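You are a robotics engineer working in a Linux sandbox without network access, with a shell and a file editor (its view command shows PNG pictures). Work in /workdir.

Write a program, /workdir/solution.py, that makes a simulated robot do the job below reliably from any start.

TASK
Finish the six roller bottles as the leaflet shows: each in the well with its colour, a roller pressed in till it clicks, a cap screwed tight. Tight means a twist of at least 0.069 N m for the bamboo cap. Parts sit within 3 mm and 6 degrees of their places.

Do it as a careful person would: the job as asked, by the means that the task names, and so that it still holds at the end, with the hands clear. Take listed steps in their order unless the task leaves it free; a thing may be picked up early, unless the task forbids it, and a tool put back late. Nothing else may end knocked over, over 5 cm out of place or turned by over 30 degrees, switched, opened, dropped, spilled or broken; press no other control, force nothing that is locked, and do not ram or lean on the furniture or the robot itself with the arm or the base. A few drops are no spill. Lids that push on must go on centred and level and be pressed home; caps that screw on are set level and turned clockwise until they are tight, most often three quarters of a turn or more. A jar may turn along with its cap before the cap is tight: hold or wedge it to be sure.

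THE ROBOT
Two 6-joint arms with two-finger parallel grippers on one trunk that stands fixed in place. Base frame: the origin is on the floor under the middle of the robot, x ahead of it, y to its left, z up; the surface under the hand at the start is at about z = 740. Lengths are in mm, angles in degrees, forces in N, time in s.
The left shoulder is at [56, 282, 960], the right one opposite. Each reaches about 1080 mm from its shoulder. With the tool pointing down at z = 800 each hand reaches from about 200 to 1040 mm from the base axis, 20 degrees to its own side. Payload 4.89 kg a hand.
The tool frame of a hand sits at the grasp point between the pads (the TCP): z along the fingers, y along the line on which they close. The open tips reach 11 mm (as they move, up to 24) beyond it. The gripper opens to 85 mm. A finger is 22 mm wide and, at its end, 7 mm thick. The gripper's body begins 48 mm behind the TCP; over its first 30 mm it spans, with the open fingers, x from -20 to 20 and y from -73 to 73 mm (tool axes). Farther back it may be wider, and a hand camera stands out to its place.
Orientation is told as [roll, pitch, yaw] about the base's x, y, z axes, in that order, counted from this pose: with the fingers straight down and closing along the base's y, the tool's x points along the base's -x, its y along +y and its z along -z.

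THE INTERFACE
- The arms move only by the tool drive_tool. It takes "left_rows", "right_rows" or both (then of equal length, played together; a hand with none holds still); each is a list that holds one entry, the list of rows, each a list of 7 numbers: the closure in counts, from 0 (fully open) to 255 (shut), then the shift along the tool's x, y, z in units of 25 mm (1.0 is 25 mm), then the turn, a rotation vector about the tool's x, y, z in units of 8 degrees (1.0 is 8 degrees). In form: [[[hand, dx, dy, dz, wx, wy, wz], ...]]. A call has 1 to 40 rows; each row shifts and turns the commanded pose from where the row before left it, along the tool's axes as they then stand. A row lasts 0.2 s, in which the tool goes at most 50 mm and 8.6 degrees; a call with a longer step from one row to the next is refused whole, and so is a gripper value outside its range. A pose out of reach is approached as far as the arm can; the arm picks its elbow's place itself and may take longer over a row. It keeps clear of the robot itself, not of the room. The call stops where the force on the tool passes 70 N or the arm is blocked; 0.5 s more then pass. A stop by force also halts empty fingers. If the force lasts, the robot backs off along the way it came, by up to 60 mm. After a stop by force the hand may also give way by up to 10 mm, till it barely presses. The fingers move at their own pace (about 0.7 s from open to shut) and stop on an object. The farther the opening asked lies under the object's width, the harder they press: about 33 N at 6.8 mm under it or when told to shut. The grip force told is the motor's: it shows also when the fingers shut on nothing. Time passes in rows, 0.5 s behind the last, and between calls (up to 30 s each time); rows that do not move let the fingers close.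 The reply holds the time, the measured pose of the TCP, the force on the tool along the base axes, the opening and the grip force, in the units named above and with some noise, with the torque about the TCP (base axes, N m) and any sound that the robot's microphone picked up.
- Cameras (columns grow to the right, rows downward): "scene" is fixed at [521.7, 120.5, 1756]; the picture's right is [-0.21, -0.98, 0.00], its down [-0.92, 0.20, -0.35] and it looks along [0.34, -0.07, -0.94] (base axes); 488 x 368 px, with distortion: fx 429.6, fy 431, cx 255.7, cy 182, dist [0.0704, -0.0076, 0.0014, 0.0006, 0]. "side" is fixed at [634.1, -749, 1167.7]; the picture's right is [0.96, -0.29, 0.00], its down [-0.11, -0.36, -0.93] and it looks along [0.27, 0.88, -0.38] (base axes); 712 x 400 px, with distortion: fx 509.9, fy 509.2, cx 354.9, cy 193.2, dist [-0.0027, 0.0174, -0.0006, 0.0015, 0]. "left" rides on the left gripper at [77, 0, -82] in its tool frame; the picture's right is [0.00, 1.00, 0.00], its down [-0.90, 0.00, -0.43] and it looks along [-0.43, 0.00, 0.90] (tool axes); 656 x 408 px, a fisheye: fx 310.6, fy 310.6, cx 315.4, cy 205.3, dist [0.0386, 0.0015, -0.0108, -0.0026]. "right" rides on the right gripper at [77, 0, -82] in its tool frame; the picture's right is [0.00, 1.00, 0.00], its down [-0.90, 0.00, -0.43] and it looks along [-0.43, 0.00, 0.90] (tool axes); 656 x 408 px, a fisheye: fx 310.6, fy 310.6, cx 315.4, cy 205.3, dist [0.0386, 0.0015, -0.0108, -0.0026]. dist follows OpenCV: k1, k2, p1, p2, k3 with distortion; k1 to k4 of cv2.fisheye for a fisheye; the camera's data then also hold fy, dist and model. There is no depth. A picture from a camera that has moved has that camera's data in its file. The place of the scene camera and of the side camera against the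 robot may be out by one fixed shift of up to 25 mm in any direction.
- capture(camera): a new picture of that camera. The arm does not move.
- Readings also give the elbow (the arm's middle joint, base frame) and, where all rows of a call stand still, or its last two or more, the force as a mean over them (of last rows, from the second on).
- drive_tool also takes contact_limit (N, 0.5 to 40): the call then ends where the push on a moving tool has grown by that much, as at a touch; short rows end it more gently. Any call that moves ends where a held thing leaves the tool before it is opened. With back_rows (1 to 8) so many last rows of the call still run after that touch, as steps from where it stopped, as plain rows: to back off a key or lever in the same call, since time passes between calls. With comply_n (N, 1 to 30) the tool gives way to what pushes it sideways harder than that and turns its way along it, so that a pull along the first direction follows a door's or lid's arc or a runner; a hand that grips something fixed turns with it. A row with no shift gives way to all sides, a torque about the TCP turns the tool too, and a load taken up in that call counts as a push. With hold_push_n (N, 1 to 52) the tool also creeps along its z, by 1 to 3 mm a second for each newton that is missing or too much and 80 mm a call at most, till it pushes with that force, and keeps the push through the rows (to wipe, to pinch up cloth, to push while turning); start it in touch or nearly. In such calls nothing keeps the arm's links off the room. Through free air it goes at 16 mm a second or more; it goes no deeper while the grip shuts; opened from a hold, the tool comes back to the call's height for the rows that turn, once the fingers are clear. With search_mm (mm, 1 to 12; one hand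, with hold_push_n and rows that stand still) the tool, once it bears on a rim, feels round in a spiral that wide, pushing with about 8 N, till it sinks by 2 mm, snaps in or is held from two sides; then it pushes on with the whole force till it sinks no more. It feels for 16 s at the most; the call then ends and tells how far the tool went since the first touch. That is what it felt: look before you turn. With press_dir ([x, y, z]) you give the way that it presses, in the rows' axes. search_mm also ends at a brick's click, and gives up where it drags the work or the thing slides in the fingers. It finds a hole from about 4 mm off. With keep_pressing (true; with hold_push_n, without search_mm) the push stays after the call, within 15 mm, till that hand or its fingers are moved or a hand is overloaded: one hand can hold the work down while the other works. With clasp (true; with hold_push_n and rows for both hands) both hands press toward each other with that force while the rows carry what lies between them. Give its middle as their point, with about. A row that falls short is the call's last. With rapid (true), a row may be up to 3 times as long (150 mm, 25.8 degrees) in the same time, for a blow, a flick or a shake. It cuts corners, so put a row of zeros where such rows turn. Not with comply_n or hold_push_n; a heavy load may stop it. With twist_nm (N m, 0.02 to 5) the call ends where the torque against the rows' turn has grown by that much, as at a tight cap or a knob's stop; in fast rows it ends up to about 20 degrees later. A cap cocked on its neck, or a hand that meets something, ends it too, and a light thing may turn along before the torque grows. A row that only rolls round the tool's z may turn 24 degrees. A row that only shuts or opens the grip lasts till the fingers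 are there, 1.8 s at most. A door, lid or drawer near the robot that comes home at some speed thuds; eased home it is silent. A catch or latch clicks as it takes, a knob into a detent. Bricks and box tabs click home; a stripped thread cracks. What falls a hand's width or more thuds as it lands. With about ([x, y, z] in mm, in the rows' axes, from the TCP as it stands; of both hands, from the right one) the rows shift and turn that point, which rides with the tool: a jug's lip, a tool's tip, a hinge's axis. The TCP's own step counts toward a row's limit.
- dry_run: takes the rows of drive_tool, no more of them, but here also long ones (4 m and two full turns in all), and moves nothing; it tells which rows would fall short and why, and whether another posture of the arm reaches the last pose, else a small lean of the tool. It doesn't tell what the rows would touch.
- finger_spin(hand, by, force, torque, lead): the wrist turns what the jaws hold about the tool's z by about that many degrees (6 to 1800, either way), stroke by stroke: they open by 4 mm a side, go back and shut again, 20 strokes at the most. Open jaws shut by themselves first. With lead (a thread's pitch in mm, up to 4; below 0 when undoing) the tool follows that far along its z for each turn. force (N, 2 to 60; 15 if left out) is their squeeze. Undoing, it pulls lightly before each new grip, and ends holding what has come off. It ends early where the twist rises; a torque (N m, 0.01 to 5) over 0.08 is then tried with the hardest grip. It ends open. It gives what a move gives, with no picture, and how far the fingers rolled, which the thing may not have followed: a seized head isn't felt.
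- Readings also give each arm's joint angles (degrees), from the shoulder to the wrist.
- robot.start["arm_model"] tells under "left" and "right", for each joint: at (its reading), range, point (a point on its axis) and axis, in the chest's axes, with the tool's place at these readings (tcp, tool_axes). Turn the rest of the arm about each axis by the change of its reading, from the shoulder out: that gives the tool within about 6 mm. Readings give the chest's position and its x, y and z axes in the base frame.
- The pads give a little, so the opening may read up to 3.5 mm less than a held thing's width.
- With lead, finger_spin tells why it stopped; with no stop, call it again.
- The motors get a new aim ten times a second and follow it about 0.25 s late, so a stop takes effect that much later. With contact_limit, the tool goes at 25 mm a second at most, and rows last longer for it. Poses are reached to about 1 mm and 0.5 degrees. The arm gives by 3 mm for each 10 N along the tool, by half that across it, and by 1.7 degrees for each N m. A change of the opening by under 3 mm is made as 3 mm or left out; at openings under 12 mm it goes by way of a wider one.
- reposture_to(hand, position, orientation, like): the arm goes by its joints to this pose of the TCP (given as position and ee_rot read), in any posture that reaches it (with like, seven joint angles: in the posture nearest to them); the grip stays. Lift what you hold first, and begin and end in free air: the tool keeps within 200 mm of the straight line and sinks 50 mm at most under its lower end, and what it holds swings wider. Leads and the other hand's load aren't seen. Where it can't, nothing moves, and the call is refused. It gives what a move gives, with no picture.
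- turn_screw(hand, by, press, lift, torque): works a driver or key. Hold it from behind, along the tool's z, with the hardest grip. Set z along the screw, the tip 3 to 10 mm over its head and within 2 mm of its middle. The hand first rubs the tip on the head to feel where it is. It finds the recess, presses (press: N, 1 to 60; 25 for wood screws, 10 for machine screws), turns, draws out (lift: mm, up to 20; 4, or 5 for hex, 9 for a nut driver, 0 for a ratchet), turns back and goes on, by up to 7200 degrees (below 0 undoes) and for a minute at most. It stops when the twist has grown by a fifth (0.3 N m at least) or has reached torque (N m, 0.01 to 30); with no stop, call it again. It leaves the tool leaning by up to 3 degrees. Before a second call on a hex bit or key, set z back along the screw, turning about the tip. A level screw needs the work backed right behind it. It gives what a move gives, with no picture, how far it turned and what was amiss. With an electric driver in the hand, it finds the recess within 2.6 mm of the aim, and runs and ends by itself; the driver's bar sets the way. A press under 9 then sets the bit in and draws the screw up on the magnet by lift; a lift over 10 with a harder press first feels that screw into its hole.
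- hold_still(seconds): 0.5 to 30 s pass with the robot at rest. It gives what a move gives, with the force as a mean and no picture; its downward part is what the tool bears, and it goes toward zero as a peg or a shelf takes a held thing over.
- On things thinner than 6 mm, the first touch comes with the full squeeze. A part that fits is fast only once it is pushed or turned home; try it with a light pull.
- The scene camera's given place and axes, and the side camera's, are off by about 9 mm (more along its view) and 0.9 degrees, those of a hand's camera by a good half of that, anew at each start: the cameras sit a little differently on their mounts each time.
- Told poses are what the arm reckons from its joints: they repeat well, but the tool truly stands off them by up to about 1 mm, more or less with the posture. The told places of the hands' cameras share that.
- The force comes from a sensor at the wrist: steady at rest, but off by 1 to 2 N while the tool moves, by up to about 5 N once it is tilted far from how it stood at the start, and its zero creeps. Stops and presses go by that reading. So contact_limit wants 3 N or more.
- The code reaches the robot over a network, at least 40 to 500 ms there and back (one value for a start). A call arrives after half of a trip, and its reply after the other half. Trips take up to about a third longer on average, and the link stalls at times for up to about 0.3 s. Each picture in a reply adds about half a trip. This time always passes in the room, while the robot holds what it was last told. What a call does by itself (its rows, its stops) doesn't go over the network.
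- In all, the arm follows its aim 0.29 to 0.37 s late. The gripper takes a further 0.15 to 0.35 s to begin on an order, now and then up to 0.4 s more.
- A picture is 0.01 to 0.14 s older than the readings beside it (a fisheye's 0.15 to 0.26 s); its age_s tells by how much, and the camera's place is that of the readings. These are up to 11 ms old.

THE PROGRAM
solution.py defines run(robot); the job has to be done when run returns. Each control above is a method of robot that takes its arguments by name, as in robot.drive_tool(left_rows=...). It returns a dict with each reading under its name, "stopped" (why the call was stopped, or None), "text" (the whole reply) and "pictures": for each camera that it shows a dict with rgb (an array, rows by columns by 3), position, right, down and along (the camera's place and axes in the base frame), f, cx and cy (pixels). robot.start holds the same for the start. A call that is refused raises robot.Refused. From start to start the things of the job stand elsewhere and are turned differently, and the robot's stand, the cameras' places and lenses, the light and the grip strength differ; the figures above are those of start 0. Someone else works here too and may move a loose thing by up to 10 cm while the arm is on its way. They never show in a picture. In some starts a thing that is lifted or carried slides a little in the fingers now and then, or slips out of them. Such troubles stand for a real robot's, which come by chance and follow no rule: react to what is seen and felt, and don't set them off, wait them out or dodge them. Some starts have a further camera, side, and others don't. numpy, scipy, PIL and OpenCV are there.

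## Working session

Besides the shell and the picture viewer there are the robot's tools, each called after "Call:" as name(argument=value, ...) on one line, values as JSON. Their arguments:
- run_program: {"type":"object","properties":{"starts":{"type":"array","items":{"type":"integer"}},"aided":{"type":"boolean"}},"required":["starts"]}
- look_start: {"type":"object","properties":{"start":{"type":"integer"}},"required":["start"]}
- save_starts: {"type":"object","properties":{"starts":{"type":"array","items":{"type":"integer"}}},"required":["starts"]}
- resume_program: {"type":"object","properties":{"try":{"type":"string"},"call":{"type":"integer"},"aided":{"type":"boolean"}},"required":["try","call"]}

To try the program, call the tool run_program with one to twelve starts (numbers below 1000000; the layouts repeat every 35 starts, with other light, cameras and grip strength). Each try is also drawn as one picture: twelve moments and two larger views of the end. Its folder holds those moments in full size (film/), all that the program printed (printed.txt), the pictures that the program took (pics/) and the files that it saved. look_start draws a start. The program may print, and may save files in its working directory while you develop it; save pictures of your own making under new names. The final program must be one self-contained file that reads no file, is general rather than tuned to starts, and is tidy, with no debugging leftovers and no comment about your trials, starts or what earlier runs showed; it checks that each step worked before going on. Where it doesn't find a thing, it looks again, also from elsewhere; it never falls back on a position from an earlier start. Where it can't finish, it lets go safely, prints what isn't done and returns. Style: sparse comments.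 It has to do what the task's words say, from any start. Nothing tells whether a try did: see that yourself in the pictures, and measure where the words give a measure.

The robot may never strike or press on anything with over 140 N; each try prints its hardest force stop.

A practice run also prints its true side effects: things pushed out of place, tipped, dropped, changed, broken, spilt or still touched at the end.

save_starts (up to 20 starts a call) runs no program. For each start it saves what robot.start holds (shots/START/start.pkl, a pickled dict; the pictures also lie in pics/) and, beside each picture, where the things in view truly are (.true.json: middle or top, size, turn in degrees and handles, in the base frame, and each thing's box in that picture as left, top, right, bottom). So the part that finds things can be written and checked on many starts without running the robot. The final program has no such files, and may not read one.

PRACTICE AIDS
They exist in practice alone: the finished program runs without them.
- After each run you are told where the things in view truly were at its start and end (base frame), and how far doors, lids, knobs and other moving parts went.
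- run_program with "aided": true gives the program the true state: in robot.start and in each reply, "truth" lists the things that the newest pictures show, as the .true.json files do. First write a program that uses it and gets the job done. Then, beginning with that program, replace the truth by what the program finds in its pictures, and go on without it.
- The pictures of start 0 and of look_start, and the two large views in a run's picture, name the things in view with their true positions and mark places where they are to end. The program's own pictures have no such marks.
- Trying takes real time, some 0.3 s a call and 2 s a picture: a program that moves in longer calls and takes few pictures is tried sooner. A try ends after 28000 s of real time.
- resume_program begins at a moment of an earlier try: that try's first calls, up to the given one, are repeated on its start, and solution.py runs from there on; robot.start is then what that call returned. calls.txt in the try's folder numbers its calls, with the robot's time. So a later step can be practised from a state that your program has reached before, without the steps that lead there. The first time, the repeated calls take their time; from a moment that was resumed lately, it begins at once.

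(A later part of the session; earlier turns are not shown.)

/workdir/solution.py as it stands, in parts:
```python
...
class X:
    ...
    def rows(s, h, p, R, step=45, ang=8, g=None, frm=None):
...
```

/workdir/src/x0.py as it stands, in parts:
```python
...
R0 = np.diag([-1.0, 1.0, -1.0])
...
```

View /workdir/v/a.png

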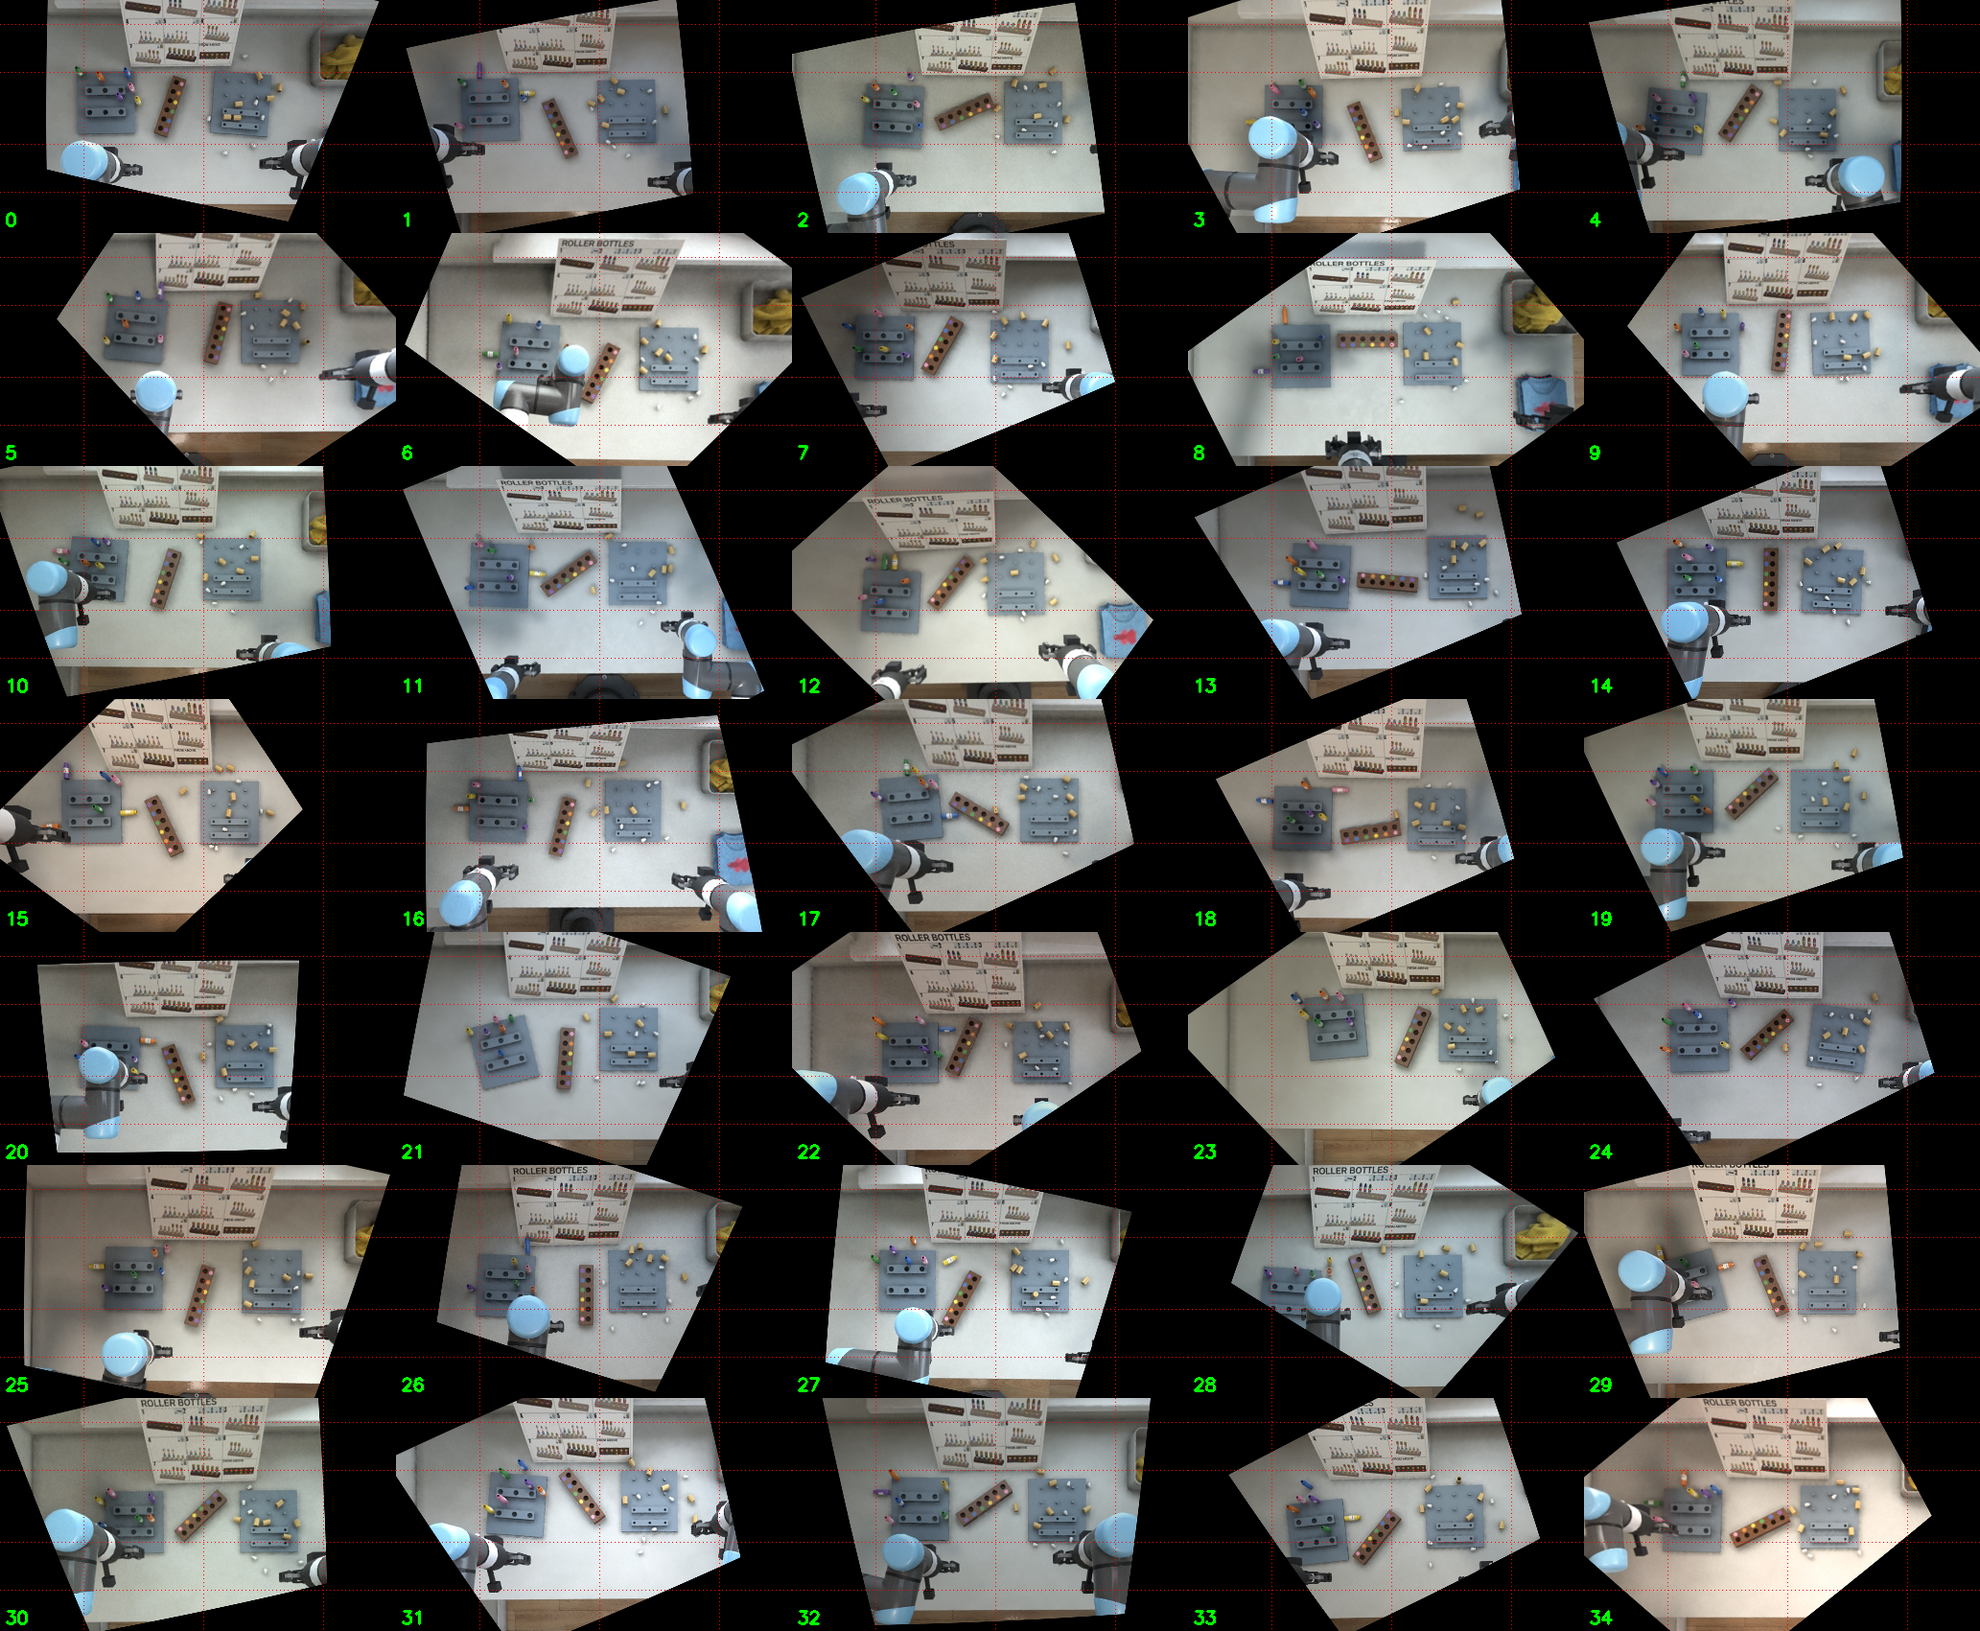

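```bash
cd /workdir
cat > src/a_core.py <<'EOF'
"""Finishes six roller bottles: bottles into their wells, rollers pressed in, caps screwed tight.

Lengths are in mm, angles in degrees and forces in N, in the base frame unless said otherwise.
"""
from itertools import product

import cv2
import numpy as np
from scipy import ndimage
from scipy.optimize import least_squares
from scipy.spatial.transform import Rotation

TABLE = 740.0
UP = np.array([0.0, 0.0, 1.0])
TOOL_DOWN = np.diag([-1.0, 1.0, -1.0])
CAMERA_AT = np.array([77.0, 0.0, -82.0])
CAMERA_AXES = np.array([[0, 1, 0], [-0.9026, 0, -0.4305], [-0.4305, 0, 0.9026]]).T
OPEN = 85.5
COLOURS = ("purple", "blue", "green", "yellow", "orange", "pink")
RNG = np.random.default_rng(0)


class Setback(Exception):
    """A step did not work and has to be planned anew."""


# ---------------------------------------------------------------- geometry

def norm(v):
    return np.linalg.norm(v, axis=-1)


def unit(v):
    return v / (norm(v)[..., None] + 1e-12)


def dot(a, b):
    return np.sum(a * b, axis=-1)


def heading(deg):
    a = np.radians(deg)
    return np.stack([np.cos(a), np.sin(a), 0 * a], -1)


def azimuth(v):
    return np.degrees(np.arctan2(v[..., 1], v[..., 0]))


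def wrap(deg):
    return (deg + 180) % 360 - 180


def angle(a, b):
    return np.degrees(np.arccos(np.clip(dot(unit(a), unit(b)), -1, 1)))


def turn(rotvec):
    return Rotation.from_rotvec(np.array(rotvec, float), degrees=True).as_matrix()


def turn_between(R0, R1):
    return Rotation.from_matrix(np.swapaxes(R0, -1, -2) @ R1).as_rotvec(degrees=True)


def align(a, b):
    return turn(unit(np.cross(a, b)) * angle(a, b))


def tool_axes(roll, pitch, yaw):
    return Rotation.from_euler("xyz", [roll, pitch, yaw], degrees=True).as_matrix() @ TOOL_DOWN


def at_height(p, z):
    return np.array([p[0], p[1], z], float)


def grid(*axes):
    return np.stack(np.meshgrid(*axes, indexing="ij"), -1).reshape(-1, len(axes)).astype(float)


def tip(width):
    """How far the finger tips reach beyond the TCP at this opening."""
    return np.sqrt(57.5 ** 2 - (width / 2 - 5.5) ** 2) - 33


class Frame:
    """A place and a turn about the vertical."""

    def __init__(self, origin, yaw):
        self.origin, self.yaw = np.array(origin, float), float(yaw)
        self.axes = turn(UP * yaw)

    def world(self, local):
        return self.origin + np.asarray(local, float) @ self.axes.T

    def local(self, world):
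        return (world - self.origin) @ self.axes


class Linkage:
    """Closed-form kinematics of one arm in its elbow-up posture."""

    UPPER, FORE, OFFSET, WRIST, TOOL = 425.0, 392.0, 134.0, 100.0, 242.0

    def __init__(self, side):
        self.side = side
        self.base = np.array([60.0, 420.0 * side, 960.0])

    def solve(self, p, R):
        """Spare stretch, the wrist's pitch, sway and roll, and the places of its two joints."""
        z = R[..., 2]
        centre = p - self.TOOL * z - self.base
        lean = np.arcsin(np.clip(self.OFFSET / norm(centre[..., :2]), 0, 1))
        out = heading(azimuth(centre) + self.side * np.degrees(lean))
        across = np.cross(UP, out)
        link = unit(np.cross(z, across))
        wrist = centre - self.WRIST * link
        spare = self.UPPER + self.FORE - np.hypot(dot(wrist, out), wrist[..., 2])
        angles = np.degrees(np.stack([
            np.arctan2(link[..., 2], dot(link, out)),
            np.arcsin(np.clip(dot(z, across), -1, 1)),
            np.arctan2(dot(R[..., 1], link), -dot(R[..., 0], link))], -1))
        forearm = wrist + across * self.side * self.OFFSET
        return spare, angles, self.base + np.stack([centre, wrist, forearm], -2)

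    def reaches(self, p, R, margin=4.0):
        spare, angles, _ = self.solve(p, R)
        return (spare > margin) & (spare < 520) & np.all(np.abs(angles) < [72, 60, 167], -1)

    def axes(self, p, angles):
        """The tool's axes at p for a given pitch, sway and roll of the wrist."""
        pitch, sway, roll = np.radians(angles)
        rel = p - self.base
        aside = self.TOOL * np.sin(sway) - self.side * self.OFFSET
        out = heading(azimuth(rel) - np.degrees(np.arcsin(np.clip(aside / norm(rel[:2]), -1, 1))))
        link = out * np.cos(pitch) + UP * np.sin(pitch)
        z = (out * np.sin(pitch) - UP * np.cos(pitch)) * np.cos(sway) + np.cross(UP, out) * np.sin(sway)
        x = -link * np.cos(roll) - np.cross(z, link) * np.sin(roll)
        return np.stack([x, np.cross(z, x), z], -1)


EOF
cat > t5.py <<'EOF'
exec(open('src/a_core.py').read())
import pickle
S=pickle.load(open('runs/005_start0/shots.pkl','rb'))+pickle.load(open('runs/009_start0/shots.pkl','rb'))
for s in S[:9]+S[15:]:
    h=list(s['pictures'])[0]; K=Linkage(1 if h=='left' else -1)
    p=np.array(s[h+'_position']);R=tool_axes(*s[h+'_ee_rot']);q=s[h+'_joint angles']
    sp,a,_=K.solve(p,R)
    print(h,sp.round(1),round(817-np.sqrt(425**2+392**2+2*425*392*np.cos(np.radians(q[3]))),1),q[3],a.round(1),np.round([q[4]-q[1]-q[3],q[5]-90,q[6]],1),np.abs(K.axes(p,a)-R).max().round(5))
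EOF
python3 t5.py
```

```text
left 85.9 85.7 53.0 [ -8.3 -23.7 -69.8] [ -8.4 -23.7  69.7] 0.0
left 92.6 92.5 55.1 [  0.9  10.  -85.3] [ 0.8 10.  85.3] 0.0
left 41.0 41.0 36.5 [-10.   -1.7 -10.2] [-9.9 -1.7 10.2] 0.0
left 98.8 98.8 57.0 [-0.1 -0.2 49.4] [ -0.2  -0.2 -49.5] 0.0
left 86.1 86.0 53.1 [-0.1 25.3 89.6] [ -0.1  25.3 -89.6] 0.0
left 89.6 89.5 54.2 [ -2.6  -9.9 104.3] [  -2.6   -9.9 -104.3] 0.0
left 152.1 152.0 71.1 [10.2  0.4 -2.3] [10.2  0.4  2.3] 0.0
left 263.3 263.5 94.8 [ 48.8  12.5 -10.6] [48.9 12.4 10.6] 0.0
left 352.9 352.3 110.8 [ -7.2 -63.7  97.8] [ -7.2 -63.6 -97.9] 0.0
right 44.6 44.9 38.2 [  7.5   7.1 -42.5] [  7.5  -7.1 -42.5] 0.0
right 42.5 42.6 37.2 [ 8.6 -5.5 31.5] [ 8.6  5.5 31.6] 0.0
right 1.6 1.6 7.2 [  1.7   0.8 -75.7] [  1.7  -0.8 -75.7] 0.0
right 100.9 100.9 57.6 [-25.    0.7   1.8] [-25.   -0.7   1.8] 0.0
right 259.0 258.8 93.9 [ -1.9  19.8 -95.7] [ -1.9 -19.9 -95.7] 0.0
right 216.4 216.2 85.4 [ -3.6 -19.7 100.1] [ -3.5  19.7 100.1] 0.0
right 0.9 1.2 6.2 [-13.9   0.9   2.6] [-13.8  -1.    2.6] 0.0
right 91.9 92.2 55.0 [  -7.2   34.2 -102.2] [  -7.2  -34.3 -102.2] 0.0
right 29.0 28.9 30.6 [ -8.2 -23.8 -69.8] [ -8.3  23.8 -69.8] 0.0
left 445.5 445.6 126.1 [ -4.1 -44.9  95.5] [ -4.1 -44.8 -95.5] 0.0
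left 445.5 444.9 126.0 [ -4.1 -44.9  95.5] [ -4.  -44.8 -95.5] 0.0
right 348.8 348.8 110.2 [ 41.3 -20.1  21.4] [41.3 20.1 21.4] 0.0
left 445.5 444.9 126.0 [ -4.1 -44.9  95.5] [ -4.1 -44.8 -95.5] 0.0
left 445.7 444.9 126.0 [ -4.1 -44.9  95.5] [ -4.  -44.8 -95.5] 0.0
left 446.1 445.6 126.1 [ -4.1 -44.9  95.6] [ -4.1 -44.8 -95.5] 0.0
```

```bash
cd /workdir && cat > src/b_arm.py <<'EOF'
# ---------------------------------------------------------------- arms

class Arm:
    """One arm with its gripper and camera."""

    def __init__(self, robot, name, readings):
        self.robot, self.name, self.readings = robot, name, readings
        self.side = 1 if name == "left" else -1
        self.links = Linkage(self.side)
        self.mount = np.zeros(6)
        self.opening = OPEN
        self.aim = self.pose()

    def read(self, what):
        return self.readings[f"{self.name}_{what}"]

    def pose(self):
        return np.array(self.read("position"), float), tool_axes(*self.read("ee_rot"))

    def width(self):
        return self.read("grip_width")

    def row(self, shift=(0, 0, 0), spin=(0, 0, 0)):
        closure = round(float(np.clip(255 * (1 - self.opening / OPEN), 0, 255)))
        return [closure] + [float(v) / 25 for v in shift] + [float(v) / 8 for v in spin]

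    def drive(self, rows, **options):
        for first in range(0, len(rows), 40):
            try:
                reply = self.robot.drive_tool(**{f"{self.name}_rows": [rows[first:first + 40]]}, **options)
            except self.robot.Refused as refusal:
                raise Setback(f"a move was refused: {refusal}")
            self.readings.update(reply)
            self.aim = self.pose()
            if reply["stopped"]:
                break
        return reply

    def path(self, start, stops, step=50.0, swing=18.0):
        """Poses along straight lines through the stops, the wrist kept within its range."""
        poses = [start]
        for p1, R1 in stops:
            p0, R0 = poses[-1]
            a0, a1 = self.links.solve(p0, R0)[1], self.links.solve(p1, R1)[1]
            spin = turn_between(R0, R1)
            direct = norm(spin) < 15 and abs(a1[2] - a0[2]) < 120
            sweep = norm(spin) if direct else max(norm(spin), norm(a1 - a0))
            count = int(max(1, np.ceil(np.hypot(norm(p1 - p0) / step, sweep / swing))))
            for t in np.arange(1, count + 1) / count:
                p = p0 + t * (p1 - p0)
                poses.append((p, R0 @ turn(t * spin) if direct else self.links.axes(p, a0 + t * (a1 - a0))))
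        return poses

    def follow(self, stops, step=50.0, swing=18.0, settle=2, **options):
        poses = self.path(self.aim, stops, step, swing)
        steps = [(R0.T @ (p1 - p0), turn_between(R0, R1)) for (p0, R0), (p1, R1) in zip(poses, poses[1:])]
        if any(norm(shift) > 49 or norm(spin) > 8.5 for shift, spin in steps):
            options["rapid"] = True
        reply = self.drive([self.row(*s) for s in steps] + [self.row()] * settle, **options)
        (p, R), (want_p, want_R) = self.pose(), poses[-1]
        off = turn_between(want_R, R)
        if not reply["stopped"] and norm(p - want_p) < 1.5 and norm(off) < 1:
            self.aim = want_p + 0.4 * (p - want_p), want_R @ turn(0.4 * off)
        return reply

    def go(self, *stops, **options):
        """Moves through free air and checks that the last stop is reached."""
        p, R = stops[-1]
        for _ in range(2):
            reply = self.follow(stops, **options)
            if reply["stopped"]:
                raise Setback(f"the {self.name} arm was stopped: {reply['stopped']}")
            if norm(self.pose()[0] - p) < 2 and norm(turn_between(self.pose()[1], R)) < 1.5:
                return
            stops = stops[-1:]
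        raise Setback(f"the {self.name} arm fell short")

    def feel(self, p, limit=4.0, step=4.0):
        """Moves straight to p, stopping at a touch; tells how much of the way is left."""
        way = unit(p - self.aim[0])
        self.follow([(p, self.aim[1])], step=step, settle=0, contact_limit=limit)
        return float((p - self.pose()[0]) @ way)

    def grip(self, opening):
        self.opening, aim = opening, self.aim
        self.drive([self.row()])
        if norm(self.aim[0] - aim[0]) < 1.5:
            self.aim = aim
        return self.width()

    def picture(self):
        return View(self.robot.capture(camera=self.name)["pictures"][self.name], self)


EOF
cat > src/c_view.py <<'EOF'
class View:
    def __init__(self, picture, arm):
        self.picture = picture
EOF
cat > src/collect.py <<'EOF'
import pickle, time
LOG = []
def shot(arm, tag):
    r = arm.robot.capture(camera=arm.name); pic = dict(r['pictures'][arm.name])
    pic['rgb'] = cv2.imencode('.png', pic['rgb'])[1]
    LOG.append(dict(tag=tag, arm=arm.name, pose=arm.pose(), width=arm.width(), pic=pic, truth=r.get('truth')))
def vpose(arm, T, yaw, pitch, dist):
    for k in range(30):
        R = tool_axes(0, pitch, yaw)
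        p = np.array(T, float) - dist * R @ CAMERA_AXES[:, 2] - R @ CAMERA_AT - k * 10 * unit(np.array(T) * [1, 1, 0] - arm.links.base * [1, 1, 0])
        if arm.links.reaches(p, R): return p, R
def see(arm, T, yaw, pitch, dist, tag, zmin=850):
    q = vpose(arm, T, yaw, pitch, dist)
    if q is None: print('no view', tag); return
    q[0][2] = max(q[0][2], zmin); q[0][0] = min(q[0][0], 950)
    try: arm.go(q, step=70)
    except Setback as e: print(e)
    print(tag, (arm.pose()[0] - q[0]).round(1), turn_between(q[1], arm.pose()[1]).round(1))
    shot(arm, tag)
def run(robot):
    t0 = time.time()
    rd = dict(robot.start); L, Rr = Arm(robot, 'left', rd), Arm(robot, 'right', rd)
    tr = robot.start['truth']; b = np.array(tr[0]['centre']) + [0, 0, 12]
    Rr.go((np.array([480., -450, 1050]), TOOL_DOWN))
    see(L, [800, 80, 750], -20, 15, 380, 'find')
    for yaw, pitch, d, o in ((-110, 5, 200, 0), (-20, -25, 220, 0), (70, 5, 200, 0), (130, 25, 280, -60)):
        see(L, b + [o, 0, 0], yaw, pitch, d, 'cal')
    see(L, [640, 50, 750], 0, 25, 320, 'front')
    see(L, [950, 100, 750], -10, -5, 330, 'leaflet')
    see(L, [860, 300, 750], 20, 5, 300, 'survey')
    see(L, [860, 450, 750], -40, 5, 300, 'survey')
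    bt = sorted([t for t in tr if 'roller bottle' in t['name']], key=lambda t: -(t['tilt'] % 90 * 3 + t['tilt']))[:2]
    for t in bt:
        see(L, t['centre'], 0, 10, 220, 'top'); see(L, t['centre'], -60, -20, 220, 'oblique')
    L.go((np.array([480., 450, 1050]), TOOL_DOWN))
    see(Rr, b + [-60, -40, 0], 30, 10, 350, 'cal')
    for yaw, pitch, d, o in ((-60, 5, 200, 0), (30, -25, 220, 0), (120, 5, 200, 0)):
        see(Rr, b + [o, 0, 0], yaw, pitch, d, 'cal')
    see(Rr, [720, -80, 750], 10, 25, 290, 'survey')
    see(Rr, [950, -80, 750], 10, 5, 290, 'survey')
    see(Rr, [950, -320, 750], 0, 5, 290, 'survey')
    see(Rr, [720, -320, 750], 0, 25, 290, 'survey')
    for t in [t for t in tr if 'bottle' not in t['name']][:8]:
        see(Rr, t['centre'], 15, 15, 190, 'top', 810); see(Rr, t['centre'], RNG.choice([-50, 80]), -20, 190, 'oblique', 810)
    pickle.dump(LOG, open('log.pkl', 'wb'))
    print('real', time.time() - t0, t0)
EOF
cat src/a_core.py src/b_arm.py src/c_view.py src/collect.py > solution.py; df -h /workdir | tail -1
```

```text
/dev/vda        252G  1.7G   80G   2% /
```

Call:
run_program(starts=[5,12,27], aided=true)

```text
start 5: the program ran to its end; ended at 105 s after 76 calls; force stops 0; side effects: none; picture: runs/010_start5/film.png
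truly, at the start (base frame, mm): bottle block middle [856.0, -51.0, 752.0], turned -15.0 degrees; purple roller bottle middle [1023.0, 183.0, 766.0], turned 167.0 degrees; blue roller bottle middle [998.0, 273.0, 780.0], turned -156.0 degrees; green roller bottle middle [990.0, 387.0, 780.0], turned 33.0 degrees; yellow roller bottle middle [822.0, 400.0, 780.0], turned -46.0 degrees; orange roller bottle middle [889.0, 324.0, 780.0], turned 128.0 degrees; pink roller bottle middle [828.0, 185.0, 780.0], turned -26.0 degrees; steel roller middle [698.0, -327.0, 747.0], turned 95.0 degrees; bamboo cap middle [885.0, -369.0, 758.0], turned 120.0 degrees; steel roller middle [668.0, -272.0, 747.0], turned -131.0 degrees; bamboo cap middle [894.0, -316.0, 758.0], turned -124.0 degrees; steel roller middle [721.0, -238.0, 747.0], turned 162.0 degrees; bamboo cap middle [817.0, -410.0, 755.0], turned -88.0 degrees; steel roller middle [878.0, -189.0, 755.0], turned -100.0 degrees; bamboo cap middle [966.0, -401.0, 750.0], turned -97.0 degrees; steel roller middle [989.0, -344.0, 755.0], turned -154.0 degrees
truly, at the end (base frame, mm): bottle block middle [856.0, -51.0, 752.0], turned -15.0 degrees; purple roller bottle middle [1023.0, 183.0, 766.0], turned 167.0 degrees; blue roller bottle middle [998.0, 273.0, 780.0], turned -156.0 degrees; green roller bottle middle [990.0, 387.0, 780.0], turned 33.0 degrees; yellow roller bottle middle [822.0, 400.0, 780.0], turned -46.0 degrees; orange roller bottle middle [889.0, 324.0, 780.0], turned 128.0 degrees; pink roller bottle middle [828.0, 185.0, 780.0], turned -26.0 degrees; steel roller middle [698.0, -327.0, 747.0], turned 95.0 degrees; bamboo cap middle [885.0, -369.0, 758.0], turned 120.0 degrees; steel roller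 middle [668.0, -272.0, 747.0], turned -131.0 degrees; bamboo cap middle [894.0, -316.0, 758.0], turned -124.0 degrees; steel roller middle [721.0, -238.0, 747.0], turned 162.0 degrees; bamboo cap middle [817.0, -410.0, 755.0], turned -88.0 degrees; steel roller middle [878.0, -189.0, 755.0], turned -100.0 degrees; bamboo cap middle [966.0, -401.0, 750.0], turned -97.0 degrees; steel roller middle [989.0, -344.0, 755.0], turned -154.0 degrees
find [ 0.  -0.4 -0.3] [-0.1  0.1 -0.3]
cal [-0.4 -0.2  0.5] [ 0.1 -0.3  0. ]
cal [-0.3 -0.1 -0.4] [0.1 0.  0.1]
cal [ 0.3 -0.  -0.4] [-0.1  0.  -0.1]
cal [-0.4 -0.5 -0.1] [0.2 0.  0.1]
front [-0.   0.2 -0.2] [0.1 0.  0.4]
leaflet [0.2 0.4 0.7] [-0.2 -0.   0.2]
survey [-0.1  0.2 -0.3] [ 0.   0.1 -0. ]
survey [-0.4  0.1  0.1] [-0.1 -0.2 -0.2]
top [-0.1 -0.1 -0.2] [-0.1 -0.2 -0.1]
oblique [-0.2  0.6 -0.4] [-0.   0.1 -0. ]
top [-0.4 -0.1 -0.6] [0.  0.2 0.3]
oblique [ 0.3 -0.6 -0.2] [-0.1  0.2 -0.1]
cal [ 0.3 -0.2  0.4] [-0.  -0.   0.1]
cal [-0.1 -0.2 -0. ] [-0.   0.1  0. ]
cal [ 0.3 -0.   0.3] [-0.  -0.   0.2]
cal [-0.3 -0.6 -0. ] [-0.2  0.3 -0.1]
survey [ 0.5  0.  -0.2] [-0.2  0.1 -0.1]
survey [ 0.1 -0.4  0.4] [ 0.  -0.1 -0.1]
survey [ 0.2 -0.7 -0.4] [-0.1 -0.1 -0.2]
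survey [-0.2  0.9 -0.2] [-0.2 -0.1  0.1]
top [0.  0.  0.4] [ 0.1  0.1 -0.2]
oblique [ 0.1 -0.   0.4] [0.1 0.2 0.1]
top [-0.5 -0.3 -0.3] [-0.   0.2 -0.2]
oblique [0.2 0.1 0.2] [ 0.1 -0.   0. ]
top [0.5 0.3 0.3] [ 0.1 -0.2  0.1]
oblique [-0.3  0.3  0.1] [-0.2 -0.   0.1]
top [ 0.3 -0.3  0. ] [-0.  -0.1  0. ]
oblique [-0.6 -0.3  0. ] [ 0.1  0.  -0. ]
top [0.  0.3 0.9] [-0.2 -0.1  0.2]
oblique [ 0.2 -0.5  0.1] [-0.1 -0.2  0.3]
top [ 0.   0.1 -0.6] [-0.2  0.3 -0.1]
oblique [ 1.   0.2 -0.2] [-0.1 -0.2  0.1]
top [-0.5  0.5 -0.9] [ 0.   0.2 -0.1]
oblique [-0.   0.2  0.4] [ 0.  -0.2  0.1]
top [-0.1  0.2 -0.4] [ 0.1 -0.   0. ]
oblique [0.5 0.3 0.1] [-0.   0.1 -0.3]
real 93.19810771942139 1798725696.140389

start 12: the program ran to its end; ended at 112 s after 76 calls; force stops 0; side effects: none; picture: runs/010_start12/film.png
truly, at the start (base frame, mm): bottle block middle [823.0, 199.0, 752.0], turned 141.0 degrees; purple roller bottle middle [926.0, 525.0, 772.0], turned 143.0 degrees; blue roller bottle middle [754.0, 486.0, 780.0], turned 164.0 degrees; green roller bottle middle [917.0, 478.0, 750.0], turned 86.0 degrees; yellow roller bottle middle [915.0, 435.0, 750.0], turned -92.0 degrees; orange roller bottle middle [836.0, 380.0, 780.0], turned 150.0 degrees; pink roller bottle middle [773.0, 554.0, 780.0], turned -36.0 degrees; steel roller middle [691.0, -101.0, 755.0], turned 135.0 degrees; bamboo cap middle [737.0, -226.0, 750.0], turned 35.0 degrees; steel roller middle [767.0, 65.0, 747.0], turned 55.0 degrees; bamboo cap middle [981.0, -145.0, 750.0], turned -110.0 degrees; steel roller middle [667.0, -94.0, 747.0], turned 125.0 degrees; bamboo cap middle [835.0, 59.0, 755.0], turned 49.0 degrees; steel roller middle [823.0, -203.0, 747.0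], turned -127.0 degrees; bamboo cap middle [915.0, 62.0, 754.0], turned 99.0 degrees; steel roller middle [927.0, -11.0, 755.0], turned 166.0 degrees
truly, at the end (base frame, mm): bottle block middle [823.0, 199.0, 752.0], turned 141.0 degrees; purple roller bottle middle [926.0, 525.0, 772.0], turned 143.0 degrees; blue roller bottle middle [754.0, 486.0, 780.0], turned 164.0 degrees; green roller bottle middle [917.0, 478.0, 750.0], turned 86.0 degrees; yellow roller bottle middle [915.0, 435.0, 750.0], turned -92.0 degrees; orange roller bottle middle [836.0, 380.0, 780.0], turned 150.0 degrees; pink roller bottle middle [773.0, 554.0, 780.0], turned -36.0 degrees; steel roller middle [691.0, -101.0, 755.0], turned 135.0 degrees; bamboo cap middle [737.0, -226.0, 750.0], turned 35.0 degrees; steel roller middle [767.0, 65.0, 747.0], turned 55.0 degrees; bamboo cap middle [981.0, -145.0, 750.0], turned -110.0 degrees; steel roller middle [667.0, -94.0, 747.0], turned 125.0 degrees; bamboo cap middle [835.0, 59.0, 755.0], turned 49.0 degrees; steel roller middle [823.0, -203.0, 747.0], turned -127.0 degrees; bamboo cap middle [915.0, 62.0, 754.0], turned 99.0 degrees; steel roller middle [927.0, -11.0, 755.0], turned 166.0 degrees
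find [-0.3 -0.3 -0.6] [0. 0. 0.]
cal [0.  0.1 0.1] [ 0.2 -0.   0. ]
cal [0.2 0.6 0.1] [0.1 0.  0.1]
cal [-0.3 -0.4 -0.4] [ 0.1 -0.1  0. ]
cal [-0.5  0.4  0.4] [-0.   0.1  0. ]
front [ 0.4 -0.2 -0.2] [ 0.   0.1 -0.1]
leaflet [ 0.3 -0.1  0. ] [ 0.1  0.2 -0. ]
survey [-0.6 -0.2 -0.1] [-0.1 -0.   0.1]
survey [ 0.3 -0.  -0.1] [-0.2 -0.2 -0.1]
top [ 0.2 -0.3  0.6] [-0.1  0.   0. ]
oblique [-0.5  0.5  0. ] [ 0.2 -0.1  0.2]
top [ 0.4 -0.1 -0.2] [-0.2 -0.1 -0.1]
oblique [0.3 0.7 0.5] [ 0.1 -0.2  0. ]
cal [-0.7  0.  -0.2] [ 0.1 -0.1  0.1]
cal [-0.4  0.2 -0.6] [-0.1  0.1  0.1]
cal [ 0.2 -0.4  0.4] [ 0.   0.1 -0.4]
cal [-0.4 -0.3  0.5] [0.2 0.1 0.2]
survey [ 0.8  0.2 -0.4] [0.  0.3 0. ]
survey [0.2 0.3 0.6] [-0.1  0.1 -0.1]
survey [0.5 0.1 0.5] [-0.2  0.2  0. ]
survey [-0.   0.4 -0.2] [-0.1  0.   0. ]
top [-0.2  0.5 -1.2] [-0.  -0.1  0. ]
oblique [ 0.7 -0.1 -0.3] [ 0.1  0.1 -0. ]
top [ 0.  -0.3 -0.1] [ 0.3 -0.1  0.1]
oblique [ 0.1 -0.2  0.2] [0. 0. 0.]
top [-0.6  0.6 -0.4] [0.  0.  0.2]
oblique [ 0.1 -0.   0. ] [-0.  -0.2 -0.3]
top [ 0.3  0.1 -0.3] [-0.1  0.1 -0.1]
oblique [ 0.1 -0.2  0.1] [-0.1  0.2  0. ]
top [-0.1  0.5  0. ] [-0.  -0.1  0.1]
oblique [ 0.3  0.4 -0.3] [-0.  -0.2 -0. ]
top [-0.1  0.1 -0.7] [-0.1  0.2  0. ]
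oblique [-0.2 -0.2 -0.1] [ 0.1 -0.2  0. ]
top [ 0.3 -0.3 -0.1] [-0.1  0.2 -0.2]
oblique [ 0.1  0.4 -0.4] [-0.  -0.1  0.2]
top [-0.1 -0.2 -0.6] [ 0.1 -0.  -0.2]
oblique [-0.4 -0.4 -0.2] [0.  0.  0.1]
real 97.06436133384705 1798725696.165805

start 27: the program ran to its end; ended at 102 s after 76 calls; force stops 0; side effects: none; picture: runs/010_start27/film.png
truly, at the start (base frame, mm): bottle block middle [732.0, 158.0, 752.0], turned 152.0 degrees; purple roller bottle middle [933.0, 442.0, 780.0], turned -159.0 degrees; blue roller bottle middle [889.0, 380.0, 780.0], turned 125.0 degrees; green roller bottle middle [898.0, 520.0, 772.0], turned 126.0 degrees; yellow roller bottle middle [900.0, 208.0, 750.0], turned -152.0 degrees; orange roller bottle middle [975.0, 361.0, 772.0], turned 62.0 degrees; pink roller bottle middle [890.0, 312.0, 780.0], turned -19.0 degrees; steel roller middle [693.0, -161.0, 755.0], turned 11.0 degrees; bamboo cap middle [802.0, -231.0, 758.0], turned -2.0 degrees; steel roller middle [743.0, -220.0, 755.0], turned 171.0 degrees; bamboo cap middle [856.0, -81.0, 758.0], turned -121.0 degrees; steel roller middle [673.0, -202.0, 747.0], turned 138.0 degrees; bamboo cap middle [865.0, -58.0, 758.0], turned -134.0 degrees; steel roller middle [899.0, -216.0, 755.0], turned 35.0 degrees; bamboo cap middle [752.0, -145.0, 763.0], turned 106.0 degrees; steel roller middle [817.0, -275.0, 755.0], turned 39.0 degrees
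truly, at the end (base frame, mm): bottle block middle [732.0, 158.0, 752.0], turned 152.0 degrees; purple roller bottle middle [933.0, 442.0, 780.0], turned -159.0 degrees; blue roller bottle middle [889.0, 380.0, 780.0], turned 125.0 degrees; green roller bottle middle [898.0, 520.0, 772.0], turned 126.0 degrees; yellow roller bottle middle [900.0, 208.0, 750.0], turned -152.0 degrees; orange roller bottle middle [975.0, 361.0, 772.0], turned 62.0 degrees; pink roller bottle middle [890.0, 312.0, 780.0], turned -19.0 degrees; steel roller middle [693.0, -161.0, 755.0], turned 11.0 degrees; bamboo cap middle [802.0, -231.0, 758.0], turned -2.0 degrees; steel roller middle [743.0, -220.0, 755.0], turned 171.0 degrees; bamboo cap middle [856.0, -81.0, 758.0], turned -121.0 degrees; steel roller middle [673.0, -202.0, 747.0], turned 138.0 degrees; bamboo cap middle [865.0, -58.0, 758.0], turned -134.0 degrees; steel roller middle [899.0, -216.0, 755.0], turned 35.0 degrees; bamboo cap middle [752.0, -145.0, 763.0], turned 106.0 degrees; steel roller middle [817.0, -275.0, 755.0], turned 39.0 degrees
find [-0.3  0.  -0.3] [-0.   0.1 -0.2]
cal [0.6 0.2 0.2] [ 0.1 -0.1  0.1]
cal [ 0.1 -0.6 -0.2] [0.1 0.  0.1]
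cal [-0.2  0.7 -0.5] [ 0.2 -0.3 -0.1]
cal [0.3 0.2 0.3] [-0.3  0.  -0.3]
front [-0.5  0.  -0.6] [0.1 0.  0.3]
leaflet [-0.4  0.4  0.7] [-0.2 -0.1 -0.1]
survey [ 0.2 -0.6 -0.4] [ 0.1  0.2 -0. ]
survey [ 0.3 -0.1  0.2] [-0.1 -0.   0.2]
top [ 0.2  0.1 -0.1] [-0.2 -0.1 -0.2]
oblique [0.4 0.1 0.7] [0.  0.2 0.1]
top [ 0.1  0.2 -0.4] [ 0.1 -0.  -0.1]
oblique [-0.3  0.4  0.1] [-0.1 -0.2  0.1]
cal [ 0.4  0.2 -1. ] [-0.2  0.1  0.3]
cal [-0.1 -0.5 -0.3] [ 0.2  0.1 -0.1]
cal [-0.3  0.1 -0.7] [ 0.1 -0.1  0.2]
cal [ 0.5  0.1 -0.6] [ 0.1  0.2 -0.2]
survey [-0.  -0.2  0.6] [ 0.   0.1 -0.1]
survey [ 0.1 -0.4  0.7] [ 0.  -0.1 -0.2]
survey [-0.5  0.1 -0. ] [-0.2  0.   0. ]
survey [-0.1  0.6  0.5] [ 0.2 -0.  -0. ]
top [0.3 0.3 0. ] [-0.1 -0.1 -0.1]
oblique [-0.  -0.   0.5] [0.2 0.3 0.3]
top [-0.3  0.3  0. ] [0.1 0.2 0.1]
oblique [ 0.4 -0.3 -0.2] [ 0.  -0.2  0.1]
top [ 0.1  0.2 -0.7] [0.1 0.1 0.1]
oblique [-0.1 -0.2 -0.6] [-0.1 -0.2 -0. ]
top [-0.1  0.2 -0.6] [ 0.2 -0.  -0.2]
oblique [-0.1  0.1  0.1] [-0.   0.2  0. ]
top [-0.1  0.   0.2] [ 0.  -0.3  0. ]
oblique [ 0.6 -0.1  0. ] [-0.1  0.  -0. ]
top [ 0.   0.2 -0.7] [0.1 0.  0.1]
oblique [ 0.5  0.  -0.2] [ 0.  -0.2  0.1]
top [ 0.5 -0.3 -0.3] [-0.2  0.1 -0.2]
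oblique [ 0.1 -0.2 -0.3] [0. 0. 0.]
top [0.2 0.5 0.5] [ 0.1 -0.  -0.1]
oblique [-0.6  0.   0.6] [-0.1 -0.   0.2]
real 92.09061741828918 1798725696.1671517
```

```bash
cd /workdir; tail -qn1 runs/01[0-2]*/printed.txt; du -sh runs/01*
```

```text
real 97.06436133384705 1798725696.165805
real 92.09061741828918 1798725696.1671517
real 93.19810771942139 1798725696.140389
30M	runs/010_start12
33M	runs/010_start27
30M	runs/010_start5
```

```bash
cd /workdir; sed -i '/print(tag, (arm.pose/d' src/collect.py; cat src/a_core.py src/b_arm.py src/c_view.py src/collect.py > solution.py
```

```text
(no output)
```

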